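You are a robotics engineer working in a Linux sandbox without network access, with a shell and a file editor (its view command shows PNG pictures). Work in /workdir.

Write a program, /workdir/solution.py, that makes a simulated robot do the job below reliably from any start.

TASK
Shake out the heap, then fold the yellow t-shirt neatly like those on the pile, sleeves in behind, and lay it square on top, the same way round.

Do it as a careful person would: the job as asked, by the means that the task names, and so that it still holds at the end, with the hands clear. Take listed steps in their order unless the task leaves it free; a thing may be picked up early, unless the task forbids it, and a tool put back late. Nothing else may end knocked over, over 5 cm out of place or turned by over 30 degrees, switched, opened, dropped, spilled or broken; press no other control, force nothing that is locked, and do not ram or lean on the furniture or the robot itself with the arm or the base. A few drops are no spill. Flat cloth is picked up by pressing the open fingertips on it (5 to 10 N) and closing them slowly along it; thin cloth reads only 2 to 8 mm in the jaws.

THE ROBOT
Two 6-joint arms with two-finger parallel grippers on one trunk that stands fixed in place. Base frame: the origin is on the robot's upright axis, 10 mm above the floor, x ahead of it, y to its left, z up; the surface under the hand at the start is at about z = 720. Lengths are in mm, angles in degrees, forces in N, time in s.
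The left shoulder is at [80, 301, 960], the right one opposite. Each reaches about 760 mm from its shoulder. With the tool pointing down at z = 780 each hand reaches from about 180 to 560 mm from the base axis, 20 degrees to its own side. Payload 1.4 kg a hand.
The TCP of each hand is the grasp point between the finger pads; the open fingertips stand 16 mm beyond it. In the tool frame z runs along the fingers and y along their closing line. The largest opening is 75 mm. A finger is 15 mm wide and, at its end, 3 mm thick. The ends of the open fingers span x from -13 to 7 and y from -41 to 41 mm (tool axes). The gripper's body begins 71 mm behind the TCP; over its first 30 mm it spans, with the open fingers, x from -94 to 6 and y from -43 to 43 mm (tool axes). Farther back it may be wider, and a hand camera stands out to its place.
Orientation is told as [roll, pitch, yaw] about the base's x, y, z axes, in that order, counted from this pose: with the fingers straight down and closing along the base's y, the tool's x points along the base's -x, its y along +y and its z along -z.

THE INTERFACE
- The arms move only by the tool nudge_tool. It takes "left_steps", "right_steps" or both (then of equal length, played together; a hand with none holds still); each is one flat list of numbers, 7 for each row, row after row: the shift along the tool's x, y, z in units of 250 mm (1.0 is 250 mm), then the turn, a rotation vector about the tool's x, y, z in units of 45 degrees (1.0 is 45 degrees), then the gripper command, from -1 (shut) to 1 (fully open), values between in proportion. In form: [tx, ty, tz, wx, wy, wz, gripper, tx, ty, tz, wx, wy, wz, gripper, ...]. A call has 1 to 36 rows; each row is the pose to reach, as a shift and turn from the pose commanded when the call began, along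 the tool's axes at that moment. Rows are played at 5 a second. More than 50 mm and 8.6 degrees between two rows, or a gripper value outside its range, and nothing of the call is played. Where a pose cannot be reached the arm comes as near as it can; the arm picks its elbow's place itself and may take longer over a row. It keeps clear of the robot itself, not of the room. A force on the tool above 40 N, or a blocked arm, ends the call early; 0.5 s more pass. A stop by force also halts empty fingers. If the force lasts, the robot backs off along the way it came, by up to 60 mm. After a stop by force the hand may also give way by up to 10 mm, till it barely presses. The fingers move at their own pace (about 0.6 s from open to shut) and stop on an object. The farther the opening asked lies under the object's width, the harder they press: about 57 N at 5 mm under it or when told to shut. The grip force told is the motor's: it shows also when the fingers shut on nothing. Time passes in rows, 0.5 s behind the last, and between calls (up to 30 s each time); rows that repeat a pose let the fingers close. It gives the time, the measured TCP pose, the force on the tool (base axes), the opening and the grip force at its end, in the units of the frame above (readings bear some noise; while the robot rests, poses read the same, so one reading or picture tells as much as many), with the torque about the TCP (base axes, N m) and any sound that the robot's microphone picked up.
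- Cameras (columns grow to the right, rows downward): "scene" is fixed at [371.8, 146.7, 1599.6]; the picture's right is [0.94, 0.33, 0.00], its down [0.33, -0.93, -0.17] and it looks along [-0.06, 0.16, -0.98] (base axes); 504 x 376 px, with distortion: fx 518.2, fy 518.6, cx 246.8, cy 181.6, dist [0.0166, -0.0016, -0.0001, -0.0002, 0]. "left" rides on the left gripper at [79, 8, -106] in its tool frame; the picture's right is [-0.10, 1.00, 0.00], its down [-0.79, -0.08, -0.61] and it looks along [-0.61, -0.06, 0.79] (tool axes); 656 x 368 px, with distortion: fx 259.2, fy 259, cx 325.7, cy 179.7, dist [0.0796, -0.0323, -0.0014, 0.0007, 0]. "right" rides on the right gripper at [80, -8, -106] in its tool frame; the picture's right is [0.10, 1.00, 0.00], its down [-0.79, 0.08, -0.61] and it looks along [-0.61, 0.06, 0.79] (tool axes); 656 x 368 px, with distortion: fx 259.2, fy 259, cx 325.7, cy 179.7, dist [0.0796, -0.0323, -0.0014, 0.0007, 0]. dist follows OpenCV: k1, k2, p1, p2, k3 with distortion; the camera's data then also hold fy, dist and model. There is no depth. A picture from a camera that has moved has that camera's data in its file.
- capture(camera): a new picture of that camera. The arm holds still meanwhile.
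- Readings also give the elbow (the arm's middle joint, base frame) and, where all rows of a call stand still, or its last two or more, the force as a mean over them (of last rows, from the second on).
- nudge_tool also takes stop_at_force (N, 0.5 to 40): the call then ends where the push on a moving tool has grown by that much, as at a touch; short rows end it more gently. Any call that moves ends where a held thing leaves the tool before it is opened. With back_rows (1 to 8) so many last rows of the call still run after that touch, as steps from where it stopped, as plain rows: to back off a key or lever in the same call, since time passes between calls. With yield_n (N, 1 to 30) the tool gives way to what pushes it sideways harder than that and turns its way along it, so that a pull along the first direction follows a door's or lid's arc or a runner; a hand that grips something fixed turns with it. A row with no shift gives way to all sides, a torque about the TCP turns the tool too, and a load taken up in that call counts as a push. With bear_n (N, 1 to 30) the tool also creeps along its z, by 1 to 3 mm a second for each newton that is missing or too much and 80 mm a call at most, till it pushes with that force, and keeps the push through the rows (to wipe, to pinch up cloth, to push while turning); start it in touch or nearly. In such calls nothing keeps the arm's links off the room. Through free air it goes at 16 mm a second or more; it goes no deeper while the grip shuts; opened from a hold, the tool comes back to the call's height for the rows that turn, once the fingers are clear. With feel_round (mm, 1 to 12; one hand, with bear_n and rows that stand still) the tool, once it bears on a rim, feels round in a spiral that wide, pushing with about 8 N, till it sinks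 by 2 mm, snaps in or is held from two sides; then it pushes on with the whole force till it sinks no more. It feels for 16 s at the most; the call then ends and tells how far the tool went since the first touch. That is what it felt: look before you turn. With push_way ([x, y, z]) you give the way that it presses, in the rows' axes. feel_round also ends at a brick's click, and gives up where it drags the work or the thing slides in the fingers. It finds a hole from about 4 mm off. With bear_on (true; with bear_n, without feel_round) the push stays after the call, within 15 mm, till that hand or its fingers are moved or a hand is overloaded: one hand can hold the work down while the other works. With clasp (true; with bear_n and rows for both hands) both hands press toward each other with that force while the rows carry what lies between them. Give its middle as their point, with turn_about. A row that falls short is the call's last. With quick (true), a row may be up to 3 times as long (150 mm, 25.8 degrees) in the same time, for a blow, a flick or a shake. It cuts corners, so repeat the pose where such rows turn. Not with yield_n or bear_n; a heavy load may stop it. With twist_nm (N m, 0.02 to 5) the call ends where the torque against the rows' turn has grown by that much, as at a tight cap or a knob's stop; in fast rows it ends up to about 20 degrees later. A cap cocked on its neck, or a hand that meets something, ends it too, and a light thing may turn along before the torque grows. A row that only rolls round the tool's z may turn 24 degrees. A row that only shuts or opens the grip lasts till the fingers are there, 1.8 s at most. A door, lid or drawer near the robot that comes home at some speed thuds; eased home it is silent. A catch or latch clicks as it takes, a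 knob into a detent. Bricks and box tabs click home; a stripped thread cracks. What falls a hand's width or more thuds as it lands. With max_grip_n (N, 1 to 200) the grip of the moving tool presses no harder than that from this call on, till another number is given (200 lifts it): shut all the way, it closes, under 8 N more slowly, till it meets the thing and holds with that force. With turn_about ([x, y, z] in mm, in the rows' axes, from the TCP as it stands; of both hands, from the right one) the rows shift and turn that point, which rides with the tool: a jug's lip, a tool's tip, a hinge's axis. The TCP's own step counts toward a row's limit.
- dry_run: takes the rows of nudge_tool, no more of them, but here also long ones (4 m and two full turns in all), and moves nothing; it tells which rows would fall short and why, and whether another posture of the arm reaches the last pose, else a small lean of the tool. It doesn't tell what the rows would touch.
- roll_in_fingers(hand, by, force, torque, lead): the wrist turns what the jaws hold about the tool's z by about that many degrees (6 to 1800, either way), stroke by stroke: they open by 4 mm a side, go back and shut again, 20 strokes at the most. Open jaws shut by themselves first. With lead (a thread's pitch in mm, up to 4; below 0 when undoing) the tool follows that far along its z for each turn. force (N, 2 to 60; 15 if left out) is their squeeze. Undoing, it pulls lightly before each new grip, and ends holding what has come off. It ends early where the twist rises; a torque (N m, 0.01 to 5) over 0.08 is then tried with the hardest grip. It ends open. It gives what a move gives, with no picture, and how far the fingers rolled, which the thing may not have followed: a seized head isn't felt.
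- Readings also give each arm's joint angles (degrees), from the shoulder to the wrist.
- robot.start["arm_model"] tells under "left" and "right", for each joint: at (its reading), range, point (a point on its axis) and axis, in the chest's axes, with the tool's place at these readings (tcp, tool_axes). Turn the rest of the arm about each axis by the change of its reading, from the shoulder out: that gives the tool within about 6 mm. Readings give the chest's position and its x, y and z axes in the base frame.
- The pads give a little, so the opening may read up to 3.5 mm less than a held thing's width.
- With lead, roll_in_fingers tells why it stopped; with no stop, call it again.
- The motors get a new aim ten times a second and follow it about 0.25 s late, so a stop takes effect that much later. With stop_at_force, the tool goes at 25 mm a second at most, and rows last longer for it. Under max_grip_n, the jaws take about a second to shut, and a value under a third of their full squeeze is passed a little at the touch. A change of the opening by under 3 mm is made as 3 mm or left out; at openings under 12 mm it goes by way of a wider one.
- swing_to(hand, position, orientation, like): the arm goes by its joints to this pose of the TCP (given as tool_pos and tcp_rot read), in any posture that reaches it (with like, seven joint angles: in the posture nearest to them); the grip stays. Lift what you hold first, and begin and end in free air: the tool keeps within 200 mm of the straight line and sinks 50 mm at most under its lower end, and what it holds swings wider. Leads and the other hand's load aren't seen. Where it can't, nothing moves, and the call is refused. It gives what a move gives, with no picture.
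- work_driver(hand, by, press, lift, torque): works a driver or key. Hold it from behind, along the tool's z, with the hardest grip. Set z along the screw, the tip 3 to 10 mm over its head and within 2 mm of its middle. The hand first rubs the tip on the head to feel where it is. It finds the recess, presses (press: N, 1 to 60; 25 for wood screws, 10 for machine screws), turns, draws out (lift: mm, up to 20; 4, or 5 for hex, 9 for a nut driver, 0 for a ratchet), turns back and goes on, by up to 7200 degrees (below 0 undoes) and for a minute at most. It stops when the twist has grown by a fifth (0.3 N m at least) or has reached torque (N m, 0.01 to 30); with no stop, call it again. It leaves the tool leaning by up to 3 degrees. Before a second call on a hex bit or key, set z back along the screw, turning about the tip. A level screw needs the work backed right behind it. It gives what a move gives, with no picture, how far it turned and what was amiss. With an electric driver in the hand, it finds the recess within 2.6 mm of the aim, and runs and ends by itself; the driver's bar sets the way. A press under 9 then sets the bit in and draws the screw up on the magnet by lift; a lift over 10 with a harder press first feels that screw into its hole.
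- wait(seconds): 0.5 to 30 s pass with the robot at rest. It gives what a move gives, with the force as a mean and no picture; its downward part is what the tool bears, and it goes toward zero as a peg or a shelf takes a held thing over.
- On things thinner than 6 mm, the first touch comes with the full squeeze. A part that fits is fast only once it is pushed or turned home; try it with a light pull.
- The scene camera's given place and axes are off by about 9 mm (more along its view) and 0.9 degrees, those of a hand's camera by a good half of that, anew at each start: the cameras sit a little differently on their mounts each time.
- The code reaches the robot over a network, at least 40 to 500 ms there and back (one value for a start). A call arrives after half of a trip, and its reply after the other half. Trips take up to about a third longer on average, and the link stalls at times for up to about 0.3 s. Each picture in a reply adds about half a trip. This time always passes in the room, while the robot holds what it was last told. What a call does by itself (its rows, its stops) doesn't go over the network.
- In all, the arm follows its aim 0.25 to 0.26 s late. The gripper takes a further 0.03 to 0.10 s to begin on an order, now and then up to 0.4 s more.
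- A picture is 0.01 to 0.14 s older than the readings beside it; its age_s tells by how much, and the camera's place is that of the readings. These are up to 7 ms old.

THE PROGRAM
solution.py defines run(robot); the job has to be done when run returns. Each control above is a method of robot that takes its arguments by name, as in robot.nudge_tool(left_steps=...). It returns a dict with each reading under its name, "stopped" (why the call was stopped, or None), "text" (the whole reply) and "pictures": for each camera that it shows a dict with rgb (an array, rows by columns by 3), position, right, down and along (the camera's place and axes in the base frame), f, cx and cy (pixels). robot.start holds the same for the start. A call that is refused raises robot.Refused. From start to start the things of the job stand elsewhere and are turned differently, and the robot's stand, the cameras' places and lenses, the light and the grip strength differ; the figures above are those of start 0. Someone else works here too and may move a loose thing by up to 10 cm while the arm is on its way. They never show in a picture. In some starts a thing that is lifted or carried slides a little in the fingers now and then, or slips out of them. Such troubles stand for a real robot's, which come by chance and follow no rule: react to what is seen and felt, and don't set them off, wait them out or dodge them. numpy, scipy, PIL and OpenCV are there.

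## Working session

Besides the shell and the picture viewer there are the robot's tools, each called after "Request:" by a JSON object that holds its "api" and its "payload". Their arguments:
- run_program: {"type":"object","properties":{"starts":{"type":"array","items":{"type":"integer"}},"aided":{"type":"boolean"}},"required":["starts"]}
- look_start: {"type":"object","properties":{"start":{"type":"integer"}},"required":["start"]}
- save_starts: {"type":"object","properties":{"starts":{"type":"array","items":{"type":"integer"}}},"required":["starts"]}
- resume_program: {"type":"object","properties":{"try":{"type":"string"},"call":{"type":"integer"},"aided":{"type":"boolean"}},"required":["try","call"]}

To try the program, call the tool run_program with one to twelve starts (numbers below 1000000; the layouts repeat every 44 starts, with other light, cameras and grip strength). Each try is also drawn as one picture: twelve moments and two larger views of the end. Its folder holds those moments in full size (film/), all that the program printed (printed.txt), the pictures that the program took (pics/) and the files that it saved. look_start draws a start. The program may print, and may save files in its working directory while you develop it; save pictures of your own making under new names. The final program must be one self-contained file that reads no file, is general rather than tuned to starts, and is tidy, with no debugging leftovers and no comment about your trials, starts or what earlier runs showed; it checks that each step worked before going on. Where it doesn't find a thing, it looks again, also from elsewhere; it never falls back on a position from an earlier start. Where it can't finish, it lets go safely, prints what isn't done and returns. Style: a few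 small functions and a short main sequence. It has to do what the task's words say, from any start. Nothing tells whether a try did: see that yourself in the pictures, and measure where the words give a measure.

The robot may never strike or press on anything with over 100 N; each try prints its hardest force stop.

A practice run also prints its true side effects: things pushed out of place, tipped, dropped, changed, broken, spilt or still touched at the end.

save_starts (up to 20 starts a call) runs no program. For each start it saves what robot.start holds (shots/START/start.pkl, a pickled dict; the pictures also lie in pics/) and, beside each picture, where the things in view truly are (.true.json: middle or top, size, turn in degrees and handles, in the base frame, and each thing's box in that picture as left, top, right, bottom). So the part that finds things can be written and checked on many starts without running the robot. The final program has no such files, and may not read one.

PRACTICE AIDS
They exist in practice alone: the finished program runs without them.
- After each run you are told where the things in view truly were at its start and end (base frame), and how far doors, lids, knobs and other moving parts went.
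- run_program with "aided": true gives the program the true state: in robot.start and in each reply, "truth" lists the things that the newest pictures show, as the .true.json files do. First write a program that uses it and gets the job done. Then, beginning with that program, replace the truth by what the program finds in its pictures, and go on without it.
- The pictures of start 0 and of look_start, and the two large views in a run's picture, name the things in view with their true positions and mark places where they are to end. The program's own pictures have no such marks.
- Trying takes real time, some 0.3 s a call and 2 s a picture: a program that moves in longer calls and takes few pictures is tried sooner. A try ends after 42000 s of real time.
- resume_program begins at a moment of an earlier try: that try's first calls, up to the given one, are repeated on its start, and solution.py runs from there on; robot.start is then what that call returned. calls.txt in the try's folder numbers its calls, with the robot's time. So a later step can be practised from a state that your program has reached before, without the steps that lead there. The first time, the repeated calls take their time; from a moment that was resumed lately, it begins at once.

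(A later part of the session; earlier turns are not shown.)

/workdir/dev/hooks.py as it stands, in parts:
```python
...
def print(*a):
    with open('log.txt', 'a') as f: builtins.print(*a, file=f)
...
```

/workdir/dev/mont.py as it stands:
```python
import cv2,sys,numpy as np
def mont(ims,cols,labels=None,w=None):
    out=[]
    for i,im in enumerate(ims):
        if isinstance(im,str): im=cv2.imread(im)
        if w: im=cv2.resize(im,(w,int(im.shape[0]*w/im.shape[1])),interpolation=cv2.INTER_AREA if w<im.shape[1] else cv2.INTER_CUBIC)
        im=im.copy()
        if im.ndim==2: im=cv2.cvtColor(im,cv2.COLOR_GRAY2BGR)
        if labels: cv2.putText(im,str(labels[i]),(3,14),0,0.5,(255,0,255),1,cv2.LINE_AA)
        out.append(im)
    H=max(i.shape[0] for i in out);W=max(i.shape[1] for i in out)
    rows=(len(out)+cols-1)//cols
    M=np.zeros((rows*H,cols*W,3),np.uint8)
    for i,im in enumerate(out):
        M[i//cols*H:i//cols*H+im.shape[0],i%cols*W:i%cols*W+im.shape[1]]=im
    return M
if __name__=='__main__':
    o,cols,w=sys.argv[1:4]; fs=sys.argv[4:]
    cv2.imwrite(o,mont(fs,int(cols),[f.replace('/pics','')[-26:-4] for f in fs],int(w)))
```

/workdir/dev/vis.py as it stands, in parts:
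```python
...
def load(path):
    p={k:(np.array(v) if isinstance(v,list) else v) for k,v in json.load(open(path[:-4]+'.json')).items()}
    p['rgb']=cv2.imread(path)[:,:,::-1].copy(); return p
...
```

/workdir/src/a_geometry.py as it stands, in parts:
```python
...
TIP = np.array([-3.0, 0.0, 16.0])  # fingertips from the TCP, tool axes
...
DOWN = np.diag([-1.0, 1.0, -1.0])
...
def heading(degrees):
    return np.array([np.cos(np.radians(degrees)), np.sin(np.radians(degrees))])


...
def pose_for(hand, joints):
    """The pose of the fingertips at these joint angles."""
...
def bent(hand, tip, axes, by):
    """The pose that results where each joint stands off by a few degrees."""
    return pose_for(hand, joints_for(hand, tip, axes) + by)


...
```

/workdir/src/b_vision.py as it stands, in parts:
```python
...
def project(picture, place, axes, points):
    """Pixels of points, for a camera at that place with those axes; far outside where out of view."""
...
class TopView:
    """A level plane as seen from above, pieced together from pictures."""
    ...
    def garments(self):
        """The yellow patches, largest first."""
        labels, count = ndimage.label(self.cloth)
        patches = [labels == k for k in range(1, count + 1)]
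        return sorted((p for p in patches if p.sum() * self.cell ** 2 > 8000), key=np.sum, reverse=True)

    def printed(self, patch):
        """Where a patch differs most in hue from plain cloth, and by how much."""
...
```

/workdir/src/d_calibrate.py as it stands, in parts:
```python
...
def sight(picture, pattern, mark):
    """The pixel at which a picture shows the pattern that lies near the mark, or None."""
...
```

Request:
{"api": "run_program", "payload": {"starts": [0,1,2,3,7,8,10,11,12,16,17,19], "aided": true}}

```text
start 0: the program ran to its end; ended at 94 s after 90 calls; force stops 0; side effects: none; picture: runs/033_start0/film.png
truly, at the start (base frame, mm): yellow t-shirt middle [441.0, 305.0, 752.0], its own corners (two of the hem, then the upper outer ends) [[438.0, 384.0, 722.0], [445.0, 312.0, 722.0], [341.0, 258.0, 721.0], [519.0, 358.0, 721.0]], the middle of its top edge [416.0, 222.0, 725.0], 20% lying open; folded yellow t-shirt middle [356.0, -78.0, 752.0], turned -105.0 degrees; folded yellow t-shirt middle [366.0, -79.0, 730.0], turned -108.0 degrees
truly, at the end (base frame, mm): yellow t-shirt middle [441.0, 305.0, 752.0], its own corners (two of the hem, then the upper outer ends) [[438.0, 384.0, 722.0], [445.0, 312.0, 722.0], [341.0, 258.0, 721.0], [519.0, 358.0, 721.0]], the middle of its top edge [416.0, 222.0, 725.0], 20% lying open
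CRASH

start 1: the program ran to its end; ended at 97 s after 91 calls; force stops 0; side effects: none; picture: runs/033_start1/film.png
truly, at the start (base frame, mm): yellow t-shirt middle [437.0, 291.0, 756.0], its own corners (two of the hem, then the upper outer ends) [[437.0, 370.0, 726.0], [442.0, 298.0, 726.0], [336.0, 248.0, 726.0], [517.0, 341.0, 726.0]], the middle of its top edge [409.0, 209.0, 730.0], 20% lying open; folded yellow t-shirt middle [367.0, -92.0, 756.0], turned -95.0 degrees; folded yellow t-shirt middle [377.0, -91.0, 735.0], turned -97.0 degrees
truly, at the end (base frame, mm): yellow t-shirt middle [437.0, 291.0, 756.0], its own corners (two of the hem, then the upper outer ends) [[437.0, 370.0, 726.0], [442.0, 298.0, 726.0], [336.0, 248.0, 726.0], [517.0, 341.0, 726.0]], the middle of its top edge [409.0, 209.0, 730.0], 20% lying open
CRASH

start 2: the program ran to its end; ended at 114 s after 93 calls; force stops 0; side effects: none; picture: runs/033_start2/film.png
truly, at the start (base frame, mm): yellow t-shirt middle [433.0, 175.0, 765.0], its own corners (two of the hem, then the upper outer ends) [[429.0, 96.0, 735.0], [428.0, 168.0, 734.0], [536.0, 213.0, 734.0], [351.0, 129.0, 734.0]], the middle of its top edge [465.0, 256.0, 738.0], 20% lying open; folded yellow t-shirt middle [338.0, -150.0, 764.0], turned -115.0 degrees; folded yellow t-shirt middle [348.0, -148.0, 743.0], turned -118.0 degrees
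truly, at the end (base frame, mm): yellow t-shirt middle [433.0, 175.0, 765.0], its own corners (two of the hem, then the upper outer ends) [[429.0, 96.0, 735.0], [428.0, 168.0, 734.0], [536.0, 213.0, 734.0], [351.0, 129.0, 734.0]], the middle of its top edge [465.0, 256.0, 738.0], 20% lying open; folded yellow t-shirt middle [338.0, -150.0, 764.0], turned -115.0 degrees; folded yellow t-shirt middle [348.0, -148.0, 743.0], turned -118.0 degrees
CRASH

start 3: the program ran to its end; ended at 33 s after 34 calls; force stops 0; side effects: none; picture: runs/033_start3/film.png
truly, at the start (base frame, mm): yellow t-shirt middle [459.0, 178.0, 757.0], its own corners (two of the hem, then the upper outer ends) [[459.0, 257.0, 726.0], [464.0, 184.0, 726.0], [358.0, 134.0, 726.0], [539.0, 227.0, 726.0]], the middle of its top edge [431.0, 95.0, 730.0], 20% lying open; folded yellow t-shirt middle [391.0, -192.0, 756.0], turned -77.0 degrees; folded yellow t-shirt middle [401.0, -181.0, 735.0], turned -80.0 degrees
truly, at the end (base frame, mm): yellow t-shirt middle [459.0, 178.0, 757.0], its own corners (two of the hem, then the upper outer ends) [[459.0, 257.0, 726.0], [464.0, 184.0, 726.0], [358.0, 134.0, 726.0], [539.0, 227.0, 726.0]], the middle of its top edge [431.0, 95.0, 730.0], 20% lying open; folded yellow t-shirt middle [391.0, -192.0, 756.0], turned -77.0 degrees; folded yellow t-shirt middle [401.0, -181.0, 735.0], turned -80.0 degrees; laundry basket middle [695.0, -147.0, 767.0], turned -93.0 degrees
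CRASH

start 7: the program ran to its end; ended at 110 s after 91 calls; force stops 0; side effects: none; picture: runs/033_start7/film.png
truly, at the start (base frame, mm): yellow t-shirt middle [401.0, 321.0, 771.0], its own corners (two of the hem, then the upper outer ends) [[406.0, 242.0, 741.0], [397.0, 314.0, 741.0], [499.0, 371.0, 741.0], [324.0, 266.0, 741.0]], the middle of its top edge [423.0, 405.0, 745.0], 20% lying open; folded yellow t-shirt middle [319.0, -70.0, 771.0], turned -103.0 degrees; folded yellow t-shirt middle [329.0, -70.0, 750.0], turned -105.0 degrees
truly, at the end (base frame, mm): yellow t-shirt middle [401.0, 321.0, 771.0], its own corners (two of the hem, then the upper outer ends) [[406.0, 242.0, 741.0], [397.0, 314.0, 741.0], [499.0, 371.0, 741.0], [324.0, 266.0, 741.0]], the middle of its top edge [423.0, 405.0, 745.0], 20% lying open
CRASH

start 8: the program ran to its end; ended at 84 s after 94 calls; force stops 0; side effects: none; picture: runs/033_start8/film.png
truly, at the start (base frame, mm): yellow t-shirt middle [431.0, 269.0, 753.0], its own corners (two of the hem, then the upper outer ends) [[432.0, 349.0, 723.0], [436.0, 276.0, 722.0], [330.0, 226.0, 722.0], [512.0, 319.0, 722.0]], the middle of its top edge [404.0, 187.0, 726.0], 20% lying open; folded yellow t-shirt middle [322.0, -106.0, 752.0], turned -67.0 degrees; folded yellow t-shirt middle [329.0, -102.0, 731.0], turned -69.0 degrees
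truly, at the end (base frame, mm): yellow t-shirt middle [431.0, 269.0, 753.0], its own corners (two of the hem, then the upper outer ends) [[432.0, 349.0, 723.0], [436.0, 276.0, 722.0], [330.0, 226.0, 722.0], [512.0, 319.0, 722.0]], the middle of its top edge [404.0, 187.0, 726.0], 20% lying open; folded yellow t-shirt middle [322.0, -106.0, 752.0], turned -67.0 degrees
CRASH

start 10: the program ran to its end; ended at 8 s after 7 calls; force stops 0; side effects: none; picture: runs/033_start10/film.png
truly, at the start (base frame, mm): yellow t-shirt middle [459.0, 261.0, 766.0], its own corners (two of the hem, then the upper outer ends) [[460.0, 182.0, 735.0], [454.0, 254.0, 735.0], [559.0, 306.0, 735.0], [380.0, 210.0, 735.0]], the middle of its top edge [485.0, 344.0, 739.0], 20% lying open; folded yellow t-shirt middle [380.0, -83.0, 765.0], turned -59.0 degrees; folded yellow t-shirt middle [385.0, -78.0, 744.0], turned -62.0 degrees
truly, at the end (base frame, mm): yellow t-shirt middle [459.0, 261.0, 766.0], its own corners (two of the hem, then the upper outer ends) [[460.0, 182.0, 735.0], [454.0, 254.0, 735.0], [559.0, 306.0, 735.0], [380.0, 210.0, 735.0]], the middle of its top edge [485.0, 344.0, 739.0], 20% lying open; folded yellow t-shirt middle [380.0, -83.0, 765.0], turned -59.0 degrees; folded yellow t-shirt middle [385.0, -78.0, 744.0], turned -62.0 degrees
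CRASH

start 11: the program ran to its end; ended at 26 s after 30 calls; force stops 0; side effects: none; picture: runs/033_start11/film.png
truly, at the start (base frame, mm): yellow t-shirt middle [403.0, 302.0, 754.0], its own corners (two of the hem, then the upper outer ends) [[399.0, 381.0, 724.0], [408.0, 309.0, 723.0], [305.0, 252.0, 723.0], [480.0, 357.0, 723.0]], the middle of its top edge [381.0, 218.0, 727.0], 20% lying open; folded yellow t-shirt middle [312.0, -91.0, 753.0], turned -94.0 degrees; folded yellow t-shirt middle [322.0, -92.0, 732.0], turned -97.0 degrees; laundry basket middle [651.0, 4.0, 765.0], turned -94.0 degrees
truly, at the end (base frame, mm): yellow t-shirt middle [403.0, 302.0, 754.0], its own corners (two of the hem, then the upper outer ends) [[399.0, 381.0, 724.0], [408.0, 309.0, 723.0], [305.0, 252.0, 723.0], [480.0, 357.0, 723.0]], the middle of its top edge [381.0, 218.0, 727.0], 20% lying open
CRASH

start 12: the program ran to its end; ended at 101 s after 92 calls; force stops 0; side effects: none; picture: runs/033_start12/film.png
truly, at the start (base frame, mm): yellow t-shirt middle [444.0, 323.0, 752.0], its own corners (two of the hem, then the upper outer ends) [[447.0, 244.0, 722.0], [439.0, 316.0, 722.0], [542.0, 372.0, 722.0], [366.0, 270.0, 722.0]], the middle of its top edge [467.0, 407.0, 725.0], 20% lying open; folded yellow t-shirt middle [362.0, 49.0, 752.0], turned -116.0 degrees; folded yellow t-shirt middle [371.0, 53.0, 730.0], turned -119.0 degrees
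truly, at the end (base frame, mm): yellow t-shirt middle [444.0, 323.0, 752.0], its own corners (two of the hem, then the upper outer ends) [[447.0, 244.0, 722.0], [439.0, 316.0, 722.0], [542.0, 372.0, 722.0], [366.0, 270.0, 722.0]], the middle of its top edge [467.0, 407.0, 725.0], 20% lying open; folded yellow t-shirt middle [362.0, 49.0, 752.0], turned -116.0 degrees
CRASH

start 16: the program ran to its end; ended at 8 s after 7 calls; force stops 0; side effects: none; picture: runs/033_start16/film.png
truly, at the start (base frame, mm): yellow t-shirt middle [422.0, 298.0, 760.0], its own corners (two of the hem, then the upper outer ends) [[428.0, 219.0, 730.0], [418.0, 291.0, 730.0], [519.0, 350.0, 729.0], [346.0, 242.0, 729.0]], the middle of its top edge [442.0, 383.0, 733.0], 20% lying open; folded yellow t-shirt middle [425.0, -104.0, 759.0], turned -74.0 degrees; folded yellow t-shirt middle [435.0, -91.0, 738.0], turned -76.0 degrees
truly, at the end (base frame, mm): yellow t-shirt middle [422.0, 298.0, 760.0], its own corners (two of the hem, then the upper outer ends) [[428.0, 219.0, 730.0], [418.0, 291.0, 730.0], [519.0, 350.0, 729.0], [346.0, 242.0, 729.0]], the middle of its top edge [442.0, 383.0, 733.0], 20% lying open; folded yellow t-shirt middle [425.0, -104.0, 759.0], turned -74.0 degrees; folded yellow t-shirt middle [435.0, -91.0, 738.0], turned -76.0 degrees
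CRASH

start 17: the program ran to its end; ended at 32 s after 32 calls; force stops 0; side effects: none; picture: runs/033_start17/film.png
truly, at the start (base frame, mm): yellow t-shirt middle [433.0, 193.0, 757.0], its own corners (two of the hem, then the upper outer ends) [[430.0, 272.0, 726.0], [438.0, 199.0, 726.0], [334.0, 146.0, 726.0], [511.0, 245.0, 726.0]], the middle of its top edge [409.0, 109.0, 730.0], 20% lying open; folded yellow t-shirt middle [351.0, -211.0, 756.0], turned -79.0 degrees; folded yellow t-shirt middle [362.0, -199.0, 735.0], turned -82.0 degrees
truly, at the end (base frame, mm): yellow t-shirt middle [433.0, 193.0, 757.0], its own corners (two of the hem, then the upper outer ends) [[430.0, 272.0, 726.0], [438.0, 199.0, 726.0], [334.0, 146.0, 726.0], [511.0, 245.0, 726.0]], the middle of its top edge [409.0, 109.0, 730.0], 20% lying open; folded yellow t-shirt middle [351.0, -211.0, 756.0], turned -79.0 degrees; folded yellow t-shirt middle [362.0, -199.0, 735.0], turned -82.0 degrees
CRASH

start 19: the program ran to its end; ended at 121 s after 91 calls; force stops 0; side effects: none; picture: runs/033_start19/film.png
truly, at the start (base frame, mm): yellow t-shirt middle [468.0, 332.0, 754.0], its own corners (two of the hem, then the upper outer ends) [[472.0, 253.0, 724.0], [464.0, 325.0, 724.0], [567.0, 381.0, 723.0], [391.0, 278.0, 723.0]], the middle of its top edge [492.0, 416.0, 727.0], 20% lying open; folded yellow t-shirt middle [382.0, -12.0, 753.0], turned -74.0 degrees; folded yellow t-shirt middle [391.0, -1.0, 732.0], turned -76.0 degrees
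truly, at the end (base frame, mm): yellow t-shirt middle [468.0, 332.0, 754.0], its own corners (two of the hem, then the upper outer ends) [[472.0, 253.0, 724.0], [464.0, 325.0, 724.0], [567.0, 381.0, 723.0], [391.0, 278.0, 723.0]], the middle of its top edge [492.0, 416.0, 727.0], 20% lying open
CRASH
```

```bash
cd /workdir; for d in runs/033*; do echo $d $(grep -h 'patch\|found\|MARK\|TOUCH\|CHECK\|Failed' $d/log.txt | tr '\n' ' '); grep fit $d/log.txt; done
```

```text
runs/033_start0 patch 28812 [314. -92.] 0.07271251 right found 11 left found 9 MARK [-31.8 16.1 37.4] TOUCH [-1.2 -2.2 0.4 10.8] raise Failed(f"{np.round(tip)} is out of the {hand} hand's reach") <run_path>.Failed: [ 400. 150. 1000.] is out of the left hand's reach
fit 0.8975232933007403 [ 2.7  0.3  0.2  0.6 -0.4 -1.9  0.  -0.2  0.1 -2.  -2.6 -8.8] [ 1.4  0.4 -0.8 -3.8  0.7 -2.7 -0.3 -0.1  0.   4.2  1.6 -9.3] [329.5 -54.3 757.4]
runs/033_start1 patch 32372 [490. 330.] 0.03958515 patch 30620 [322. -84.] 0.07734469 right found 10 left found 9 MARK [-42.2 1. 35.8] TOUCH [-0.7 -2.2 1.3 0.9] raise Failed(f"{np.round(tip)} is out of the {hand} hand's reach") <run_path>.Failed: [ 400. 150. 1000.] is out of the left hand's reach
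fit 0.7463933765942945 [-0.3  0.4  0.5  0.2  2.3  1.6 -0.1 -0.1 -0.  -4.5  0.3  5.3] [-0.2  0.6  0.4  0.2 -0.9 -2.4 -0.3 -0.1 -0.  -2.7  5.8  1.8] [325.  -87.4 759.8]
runs/033_start10 patch 31812 [ 350. -102.] 0.074119546 patch 21988 [498. 360.] 0.022522354 patch 24852 [ 324. -112.] 0.037270747 patch 19940 [430. 242.] 0.036305696 raise Failed(f"{np.round(tip)} is out of the {hand} hand's reach") <run_path>.Failed: [275. 100. 980.] is out of the right hand's reach
runs/033_start11 patch 28464 [388. 302.] 0.03023307 right found 5 raise Failed("the pile's print was lost from view") <run_path>.Failed: the pile's print was lost from view
runs/033_start12 patch 31560 [320. 68.] 0.07791502 right found 12 left found 11 MARK [-45.7 5. 40.4] TOUCH [0.8 0.3 4.1 9. ] raise Failed(f"{np.round(tip)} is out of the {hand} hand's reach") <run_path>.Failed: [ 400. 150. 1000.] is out of the left hand's reach
fit 0.5451857340585294 [  1.3   0.3   0.2   1.7   0.4   0.2   0.1  -0.   -0.  -10.7  -0.6   4.8] [ 0.5  0.2  0.  -0.1  0.5 -2.5 -0.4 -0.   0.1  1.9 -4.6 -4.7] [323.1  73.6 760.4]
runs/033_start16 patch 32572 [402. 310.] 0.028499436 patch 27232 [360. -92.] 0.031625256 patch 21348 [ 372. -126.] 0.0086171515 patch 13564 [372. 252.] 0.022541324 raise Failed(f"{np.round(tip)} is out of the {hand} hand's reach") <run_path>.Failed: [275. 100. 980.] is out of the right hand's reach
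runs/033_start17 patch 32328 [ 304. -222.] 0.078748636 right found 12 raise Failed(f"{np.round(tip)} is out of the {hand} hand's reach") <run_path>.Failed: [ 287. -116. 898.] is out of the left hand's reach
runs/033_start19 patch 32592 [346. -6.] 0.07503246 right found 12 left found 11 MARK [-41.2 0.2 39.2] TOUCH [-0.1 0.5 5.2 7.8] raise Failed(f"{np.round(tip)} is out of the {hand} hand's reach") <run_path>.Failed: [ 400. 150. 1000.] is out of the left hand's reach
fit 0.7383303884477913 [-0.8 -0.1  0.1  0.1  1.6 -1.  -0.  -0.   0.  -1.6  0.5  1.5] [-0.6 -0.   0.1  1.6 -0.9 -1.   0.   0.1  0.   8.5  0.2 -8.5] [342.3 -23.2 761.2]
runs/033_start2 patch 30820 [ 312. -128.] 0.07848851 right found 12 left found 11 MARK [-35.5 -5.3 40.5] TOUCH [0.4 0.6 5.6 3.4] raise Failed(f"{np.round(tip)} is out of the {hand} hand's reach") <run_path>.Failed: [ 400. 150. 1000.] is out of the left hand's reach
fit 0.5317766418736042 [-0.8  0.1 -0.2 -0.6  0.7  1.9 -0.  -0.1 -0.   0.5  0.3 -2.5] [-2.7  0.4  0.1  1.5  1.8  0.4 -0.1 -0.2 -0.  -1.7  1.6  1.7] [ 303.6 -139.8  773. ]
runs/033_start3 patch 25576 [ 340. -188.] 0.07208812 right found 12 raise Failed(f"{np.round(tip)} is out of the {hand} hand's reach") <run_path>.Failed: [382. -48. 899.] is out of the left hand's reach
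runs/033_start7 patch 34116 [288. -44.] 0.08296227 right found 11 left found 10 MARK [-45.5 -3.1 36.6] TOUCH [-2.2 -4.6 3.9 1.8] raise Failed(f"{np.round(tip)} is out of the {hand} hand's reach") <run_path>.Failed: [ 400. 150. 1000.] is out of the left hand's reach
fit 0.7090374606544143 [  1.1   0.7   0.5   1.9  -2.6  -4.5   0.   -0.    0.1   3.2   0.5 -11.2] [-1.   0.9  0.2  2.   0.3 -0.1 -0.1 -0.1  0.   1.4 -1.7 -2.8] [274.  -62.8 775.6]
runs/033_start8 patch 27644 [ 278. -158.] 0.07473699 patch 15664 [392. 212.] 0.026877806 patch 28768 [ 266. -144.] 0.07664247 right found 12 left found 9 MARK [-15. -6.8 39.3] TOUCH [-2.2 -1. 3.8 7.6] raise Failed(f"{np.round(tip)} is out of the {hand} hand's reach") <run_path>.Failed: [ 400. 150. 1000.] is out of the left hand's reach
fit 0.7261716379243719 [ 3.7  0.3 -0.3 -0.6 -2.3  5.8 -0.1  0.6 -0.  11.2 -3.3  1.6] [ 0.1 -0.4 -0.3 -5.7  0.6  2.7  0.2  0.  -0.1  4.1  3.1 -8.5] [ 310.9 -118.1  759.8]
```

```bash
cd /workdir; cat > dev/src.py <<'E'
import glob,pickle,json,sys
sys.path.insert(0,'/workdir/dev')
from mont import mont
exec(''.join(open(f).read() for f in sorted(glob.glob('/workdir/src/[a-y]_*.py'))))
np.set_printoptions(suppress=True,precision=1,linewidth=200)
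def pk(pat): return [pickle.load(open(f,'rb')) for f in sorted(glob.glob('/workdir/runs/'+pat+'.pkl'))]
def truth(s):
    th=[]
    for c in ('scene','left','right'): th+=json.load(open(f'/workdir/shots/{s}/pics/000_{c}.true.json'))['things']
    return max([t for t in th if 'folded' in t['name']],key=lambda t:t['centre'][2]),[t for t in th if t['name']=='yellow t-shirt'][0]
def mounts(s):
    st=pickle.load(open(f'/workdir/shots/{s}/start.pkl','rb')); m={}
    for a in HANDS:
        R=Rotation.from_euler('xyz',st[a+'_tcp_rot'],degrees=True).as_matrix()@DOWN; p=st['pictures'][a]
        m[a]=R.T@(p['position']-st[a+'_tool_pos'])-TIP,R.T@np.stack([p[k] for k in ('right','down','along')],-1)
    return m
E
cat > /tmp/c1.py <<'E'
exec(open('/workdir/dev/src.py').read())
D={}
for s in (0,1,2,3,7,8,12,17,19):
    pile,_=truth(s); c=np.array(pile['centre'])+[*(-42*heading(pile['yaw']+90)),9]
    P=pk(f'033_start{s}/*cal_*')
    p=P[1] if s==8 else P[0]; v=TopView([p],c[2]); spot=max((v.printed(g) for g in v.garments()),key=lambda t:t[1])[0]
    pat=TopView([p],c[2],spot-30,spot+30.5,1.).rgb
    V=[dict({k:v for k,v in p.items() if k not in ('rgb','free')},uv=u) for p in P if (u:=sight(p,pat,c)) is not None]
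    D[s]=V,c,mounts(s)
pickle.dump(D,open('dev/caldata.pkl','wb'))
E
python3 /tmp/c1.py; cat > /tmp/c2.py <<'E'
exec(open('/workdir/dev/src.py').read())
D=pickle.load(open('dev/caldata.pkl','rb'))
def fit(V,c,m,sig):
    def res(x):
        out=[]
        for p in V:
            q=p['joints']; d=x[:6]+x[15:21]*(q-q0)/57.3
            tip,R=pose_for(p['hand'],q+d)
            out.append(project(p,tip+R@(m[0]+x[9:12]),R@Rotation.from_rotvec(x[6:9],degrees=True).as_matrix()@m[1],c+x[12:15])-p['uv'])
        return np.r_[np.ravel(out)/.5,x/sig]
    q0=np.mean([p['joints'] for p in V],0)
    return least_squares(res,np.zeros(len(sig)),loss='soft_l1',f_scale=3)
for name,sig in (('base',[.7,.5,.5,3,3,3,.3,.3,.3,4,4,4,3,3,1]+[.01]*6),('mountrot',[.7,.5,.5,3,3,3,3,3,3,6,6,6,3,3,1]+[.01]*6),('gain',[.7,.5,.5,3,3,3,.3,.3,.3,4,4,4,3,3,1]+[1]*6)):
  print(name)
  for s,(V,c,m) in D.items():
    for a in HANDS:
        v=[p for p in V if p['hand']==a]
        if len(v)<5 or s not in (0,7,8,12,19): continue
        r=fit(v,c,m[a],np.array(sig)); print(s,a[0],'%.2f'%np.sqrt((r.fun[:2*len(v)]**2).mean()/4),r.x[:6],r.x[6:9],r.x[9:12],r.x[12:15],r.x[15:] if name=='gain' else '')
E
python3 /tmp/c2.py
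```

```text
base
0 l 0.86 [ 0.1  0.  -0.2  1.2 -0.3 -2. ] [-0.1 -0.2  0.1] [-2.3 -3.6 -8.8] [-1.4  1.7  0.3] 
0 r 0.56 [ 0.4  0.5 -1.  -3.4  0.7 -2.8] [-0.3 -0.2  0. ] [  4.7   1.9 -11. ] [17.7  7.  -0.9] 
7 l 0.63 [ 1.3  0.3  0.2  2.5 -2.6 -4.6] [ 0.1 -0.1  0. ] [  3.4   0.9 -11.8] [-2.2 -1.8  0.1] 
7 r 0.37 [-0.7  0.5 -0.   2.5  0.5  0.1] [-0.2 -0.1  0. ] [ 1.4 -2.8 -2.6] [-5.1 -1.7 -0. ] 
8 l 0.73 [ 0.3  0.6 -0.8  0.2 -2.2  5.8] [-0.4  0.5  0. ] [10.6 -4.9  1.4] [ 1.7 -5.4  0.4] 
8 r 0.57 [ 0.3 -0.6 -0.1 -5.9  0.7  2.7] [ 0.2 -0.2 -0.1] [ 5.2  3.7 -7.7] [28.1  6.1 -1.1] 
12 l 0.56 [0.4 0.4 0.1 1.8 0.4 0.1] [0.1 0.  0. ] [-11.2  -0.8   5. ] [-4.3  1.7 -0.4] 
12 r 0.55 [ 0.   0.2 -0.2  0.2  0.5 -2.5] [-0.3 -0.2  0.1] [ 2.6 -4.5 -4.9] [1.9 2.6 0.2] 
19 l 0.57 [-0.7 -0.2  0.1  0.2  1.5 -1.1] [ 0.  0. -0.] [-1.4  0.8  0.8] [ 0.7  1.9 -0.2] 
19 r 0.61 [-0.5  0.2 -0.1  1.9 -0.9 -1. ] [0.1 0.1 0. ] [ 8.5  0.2 -9.8] [-1.1  0.9  0.1] 
mountrot
0 l 0.84 [ 0.1 -0.  -0.2  1.4 -0.3 -0.5] [-0.3 -1.2  1.5] [ 2.5 -1.7 -7.2] [-1.9  2.3  0.2] 
0 r 0.54 [ 0.4  0.4 -1.  -3.5  0.8 -2.1] [-0.5 -0.7  0.7] [  7.1   2.1 -10.1] [17.9  7.2 -0.7] 
7 l 0.61 [ 1.2  0.3  0.3  2.5 -2.5 -3.4] [ 0.2 -0.4  1.2] [  5.2   4.2 -12.2] [-2.2 -1.6  0.1] 
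7 r 0.35 [-0.8  0.4 -0.   2.4  0.6  1. ] [-0.7 -0.4  0.7] [ 2.9 -3.5 -1.4] [-4.5 -0.9  0.1] 
8 l 0.63 [ 0.5  0.7 -0.6  0.  -2.4  5.9] [-1.4  1.5  0.1] [  5.5 -10.4  -1.8] [ 1.  -4.6  0.2] 
8 r 0.56 [ 0.3 -0.4 -0.1 -5.9  0.6  0.7] [ 0.6 -0.7 -1.9] [ 7.9  1.6 -8. ] [27.5  5.7 -0.8] 
12 l 0.52 [ 0.4  0.3  0.1  1.7  0.5 -0.6] [ 0.7  0.8 -0.5] [-14.6   1.4   4.2] [-3.6  1.4 -0.5] 
12 r 0.52 [ 0.   0.2 -0.2  0.2  0.5 -0.8] [-0.6 -0.6  1.7] [ 5.4 -2.1 -3.9] [2.3 3.2 0.2] 
19 l 0.57 [-0.7 -0.2  0.1  0.2  1.5 -1. ] [0.1 0.3 0.1] [-2.6  1.4  0.5] [ 0.7  1.8 -0.2] 
19 r 0.60 [-0.5  0.2 -0.   1.9 -0.9 -0.8] [0.1 0.3 0.2] [  7.5   0.7 -10.5] [-1.2  0.8  0.1] 
gain
0 l 0.65 [ 0.1 -0.3 -0.3  1.6 -0.1 -2. ] [ 0.2 -0.1  0. ] [-1.4 -2.4 -8.8] [-1.3  1.7 -0.1] [ 1.  -0.8 -0.4 -0.2  0.7  0.3]
0 r 0.56 [ 0.8  0.2 -0.2 -2.9  0.6 -2.8] [-0.3 -0.2 -0. ] [ 2.6  2.3 -9.8] [10.1  3.2 -0.2] [ 0.6  1.5 -0.  -0.3 -0.3 -0.2]
7 l 0.51 [ 1.3  0.1 -0.1  2.8 -2.7 -4.9] [ 0.2 -0.1  0. ] [ 1.1  1.3 -4.3] [-2.6 -1.4  0.1] [ 0.4  0.2 -0.5 -1.4  0.2 -0.4]
7 r 0.30 [-0.7  0.4  0.1  2.3  0.5 -0.2] [-0.1  0.   0. ] [-0.2 -1.7 -2.1] [-4.  -0.8  0.3] [-0.9  0.4 -0.1 -0.4 -0.4 -0.1]
8 l 0.66 [ 0.3  0.1 -0.   0.5 -2.   5.7] [-0.3  0.4  0. ] [11.1 -4.9  2.8] [-0.9  0.5  0.1] [ 0.4 -0.  -0.4 -0.2 -0.1  0.4]
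8 r 0.53 [ 1.  -0.9  0.1 -4.1  0.4  2.8] [ 0.3  0.1 -0.1] [ 1.7  4.4 -3.1] [15.4  1.8 -0.8] [ 1.8  1.3 -0.2 -1.7 -0.9  0.4]
12 l 0.43 [ 0.5  0.4 -0.   1.2  0.4  0.1] [ 0.2  0.  -0. ] [-9.  -0.3 -0.8] [-0.6 -1.4  0.2] [0.2 0.3 0.7 0.1 1.2 0.1]
12 r 0.51 [ 0.  -0.  -0.   0.7  0.4 -2.4] [-0.4 -0.2  0.1] [ 1.8 -4.9 -3. ] [-0.3 -0.5 -0.1] [ 0.4  0.2 -0.3 -0.5 -0.1 -0.1]
19 l 0.48 [-0.6  0.1 -0.   0.   1.4 -1.3] [ 0.1  0.  -0. ] [-1.9  1.3 -0.6] [ 1.4  0.6 -0. ] [-0.2  0.6  0.3 -0.2  0.1 -0.3]
19 r 0.52 [-0.5  0.1  0.1  1.9 -0.9 -1.1] [-0.   0.2  0. ] [ 7.2 -0.2 -6.7] [-2.1 -0.1  0. ] [-0.2 -0.9 -0.8 -0.8 -0.4  0.2]
```

```bash
cd /workdir; sed -i '/^for name,sig/,$d' /tmp/c2.py; cat /tmp/c2.py - > /tmp/c3.py <<'E'
for name,sig in (('free t',[.05,.05,.05,3,3,3,.3,.3,.3,3,3,3,30,30,30]+[.01]*6),('free t, j',[.7,.7,.7,3,3,3,.3,.3,.3,3,3,3,30,30,30]+[.01]*6)):
  print(name)
  for s,(V,c,m) in D.items():
    st=pickle.load(open(f'/workdir/shots/{s}/start.pkl','rb'))
    for a in HANDS:
        v=[p for p in V if p['hand']==a]
        if len(v)<5: continue
        r=fit(v,c,m[a],np.array(sig)); t0=np.array(st[a+'_tool_pos'])-[0,0,16]
        print(s,a[0],'%.2f'%np.sqrt((r.fun[:2*len(v)]**2).mean()/4),r.x[:6],r.x[6:9],r.x[9:12],r.x[12:15],bent(a,t0,DOWN,r.x[:6])[0]-t0)
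E
python3 /tmp/c3.py
```

```text
free t
0 l 0.86 [ 0.  -0.  -0.   1.1 -0.3 -1.9] [-0.1 -0.3  0.1] [-1.9 -3.4 -8.5] [-2.1  1.6 -0.2] [-4.9  0.3  0.9]
0 r 0.59 [ 0.   0.  -0.  -4.6  0.8 -2.7] [-0.5 -0.1  0. ] [ 4.8  0.8 -9.4] [21.1  7.2 -5.4] [ 9.8 20.1 -0.5]
1 l 0.66 [-0.   0.   0.   1.4  2.6  1.6] [-0.2 -0.1 -0. ] [-5.1  0.1  3.1] [2.7 5.6 2.4] [-7.2  6.2  1.4]
1 r 0.73 [-0.   0.   0.   0.6 -0.8 -2.2] [-0.5 -0.2 -0.1] [-2.1  4.5  2.4] [ 2.   2.4 -0.8] [ 0.1 -2.2 -0.3]
2 l 0.48 [-0.  -0.  -0.  -0.6  0.7  1.8] [ 0.1 -0.1 -0. ] [ 0.3  1.1 -3.6] [ 7.8 -2.3  0.8] [ 2.5  1.1 -0.4]
2 r 0.48 [-0.   0.   0.   1.8  1.8  0.4] [ 0.  -0.3 -0. ] [-1.2  2.2  1.8] [-5.7  4.3  2.5] [-9.5 -3.1  1.9]
3 r 0.48 [ 0.   0.  -0.  -0.2 -1.2 -0.7] [ 0.  -0.  -0.1] [  3.2   3.6 -14.5] [ 2.6  0.3 -0.9] [ 3.6 -1.3 -0.8]
7 l 0.67 [ 0.   0.   0.   2.7 -2.6 -4.7] [ 0. -0.  0.] [  3.    0.7 -10.5] [-9.9 -7.   2.2] [-11.9  -5.1   2.2]
7 r 0.41 [-0.   0.   0.   2.6  0.5  0.2] [-0.2 -0.2  0.1] [ 1.5 -2.7 -2.1] [-8.3  1.1  2. ] [-8.6 -8.5  1.7]
8 l 0.78 [ 0.  -0.  -0.  -0.9 -2.5  5.9] [-0.3  0.8  0. ] [10.4 -3.9  2.1] [  0.6 -11.3  -0.5] [  4.3 -12.1  -0.2]
8 r 0.55 [ 0.  -0.  -0.  -6.5  0.6  2.7] [ 0.2  0.1 -0.1] [ 4.1  3.4 -7.5] [29.8  5.1 -5.5] [15.6 22.6 -0.9]
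12 l 0.60 [0.  0.  0.  2.  0.4 0.1] [ 0.1 -0.   0. ] [-10.8  -0.8   5.1] [-5.8 -0.4  1.8] [-8.9 -1.2  1.5]
12 r 0.56 [ 0.  -0.  -0.   0.1  0.5 -2.5] [-0.3 -0.1  0.1] [ 2.7 -4.5 -4.7] [2.5 3.2 0.4] [-1.4  2.4  0.3]
17 r 0.54 [ 0.   0.  -0.  -1.   0.3  2.3] [ 0.2  0.  -0.1] [-0.8  3.1 -1.9] [ 9.4  2.6 -1.9] [ 2.2  2.3 -0.3]
19 l 0.57 [-0.   0.   0.   0.3  1.6 -1.1] [ 0.  0. -0.] [-1.5  0.8  0.8] [ 4.5  6.  -0.6] [-2.4  5.3  0.5]
19 r 0.61 [-0.   0.  -0.   1.9 -0.9 -1. ] [ 0.1  0.2 -0. ] [ 8.3  0.1 -9.8] [-3.5  3.6  0.5] [-3.  -7.6  0.5]
free t, j
0 l 0.83 [ 0.  -0.3 -0.6  1.9 -0.2 -1.9] [-0.  -0.3  0.1] [-2.1 -3.3 -9. ] [-2.1  2.3  4.7] [-6.3  0.5  4.7]
0 r 0.52 [ 0.   0.9 -0.7 -4.   0.7 -2.7] [-0.4 -0.1 -0. ] [  4.2   1.2 -10. ] [20.   5.9 -5.9] [ 9.9 20.3 -3.7]
1 l 0.66 [-0.  -0.   0.2  1.2  2.6  1.6] [-0.2 -0.1 -0. ] [-5.   0.2  3. ] [2.5 5.3 1.5] [-7.1  6.1  0.5]
1 r 0.56 [-0.   1.1  0.4 -0.2 -0.8 -2.3] [-0.5  0.  -0.1] [-3.3  4.1  1.8] [ 1.4  1.7 -8.5] [ 1.3 -1.1 -9.3]
2 l 0.48 [-0.  -0.  -0.2 -0.4  0.7  1.8] [ 0.1 -0.1 -0. ] [ 0.2  1.  -3.5] [ 7.6 -2.   1.9] [2.3 1.1 0.5]
2 r 0.39 [-0.   1.  -0.2  1.7  1.7  0.4] [ 0.  -0.2 -0. ] [-1.8  2.2  1.5] [-6.1  3.7 -0.7] [-8.4 -2.2 -3.3]
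3 r 0.45 [ 0.   0.6 -0.3 -0.1 -1.3 -0.7] [ 0.  -0.  -0.1] [  2.9   3.4 -14.6] [ 2.2  0.1 -1.9] [ 4.1 -0.9 -2.9]
7 l 0.66 [ 0.   0.1  0.2  2.5 -2.6 -4.6] [ 0.1 -0.   0. ] [  3.1   0.8 -10.6] [-9.8 -7.   0.7] [-11.6  -5.1   1. ]
7 r 0.35 [-0.   0.9 -0.1  2.5  0.4  0.1] [-0.2 -0.1  0. ] [ 1.1 -2.3 -3.1] [-8.5  0.2 -1.3] [-7.5 -7.7 -3.5]
8 l 0.73 [ 0.   0.1 -1.   0.5 -2.2  5.9] [-0.3  0.6  0. ] [10.3 -4.   1.5] [ 0.4 -7.8  4.5] [  2.2 -11.2   4. ]
8 r 0.55 [ 0.  -0.3  0.  -6.3  0.6  2.7] [ 0.1  0.  -0.1] [ 4.4  3.2 -7.1] [29.9  5.5 -4.4] [15.  22.4  1.2]
12 l 0.52 [0.  1.  0.2 1.5 0.4 0.2] [ 0.1 -0.   0. ] [-11.1  -0.8   4.5] [-7.   0.4 -3.7] [-8.  -1.  -2.7]
12 r 0.55 [ 0.  -0.1 -0.1  0.3  0.5 -2.5] [-0.3 -0.2  0.1] [ 2.7 -4.4 -4.8] [2.4 3.2 1.7] [-1.6  2.2  1.6]
17 r 0.51 [ 0.   0.4 -0.5 -0.6  0.2  2.3] [ 0.2  0.  -0.1] [-0.8  2.9 -1.6] [ 9.4  2.6 -1.7] [ 2.5  2.6 -0.8]
19 l 0.57 [-0.   0.   0.2 -0.   1.5 -1.1] [ 0. -0. -0.] [-1.3  0.9  0.7] [ 4.3  5.4 -2. ] [-1.9  5.2 -0.7]
19 r 0.61 [-0.   0.1 -0.1  2.  -0.9 -1. ] [ 0.1  0.2 -0. ] [ 8.3  0.2 -9.8] [-3.6  3.3  0.6] [-2.9 -7.7  0.3]
```

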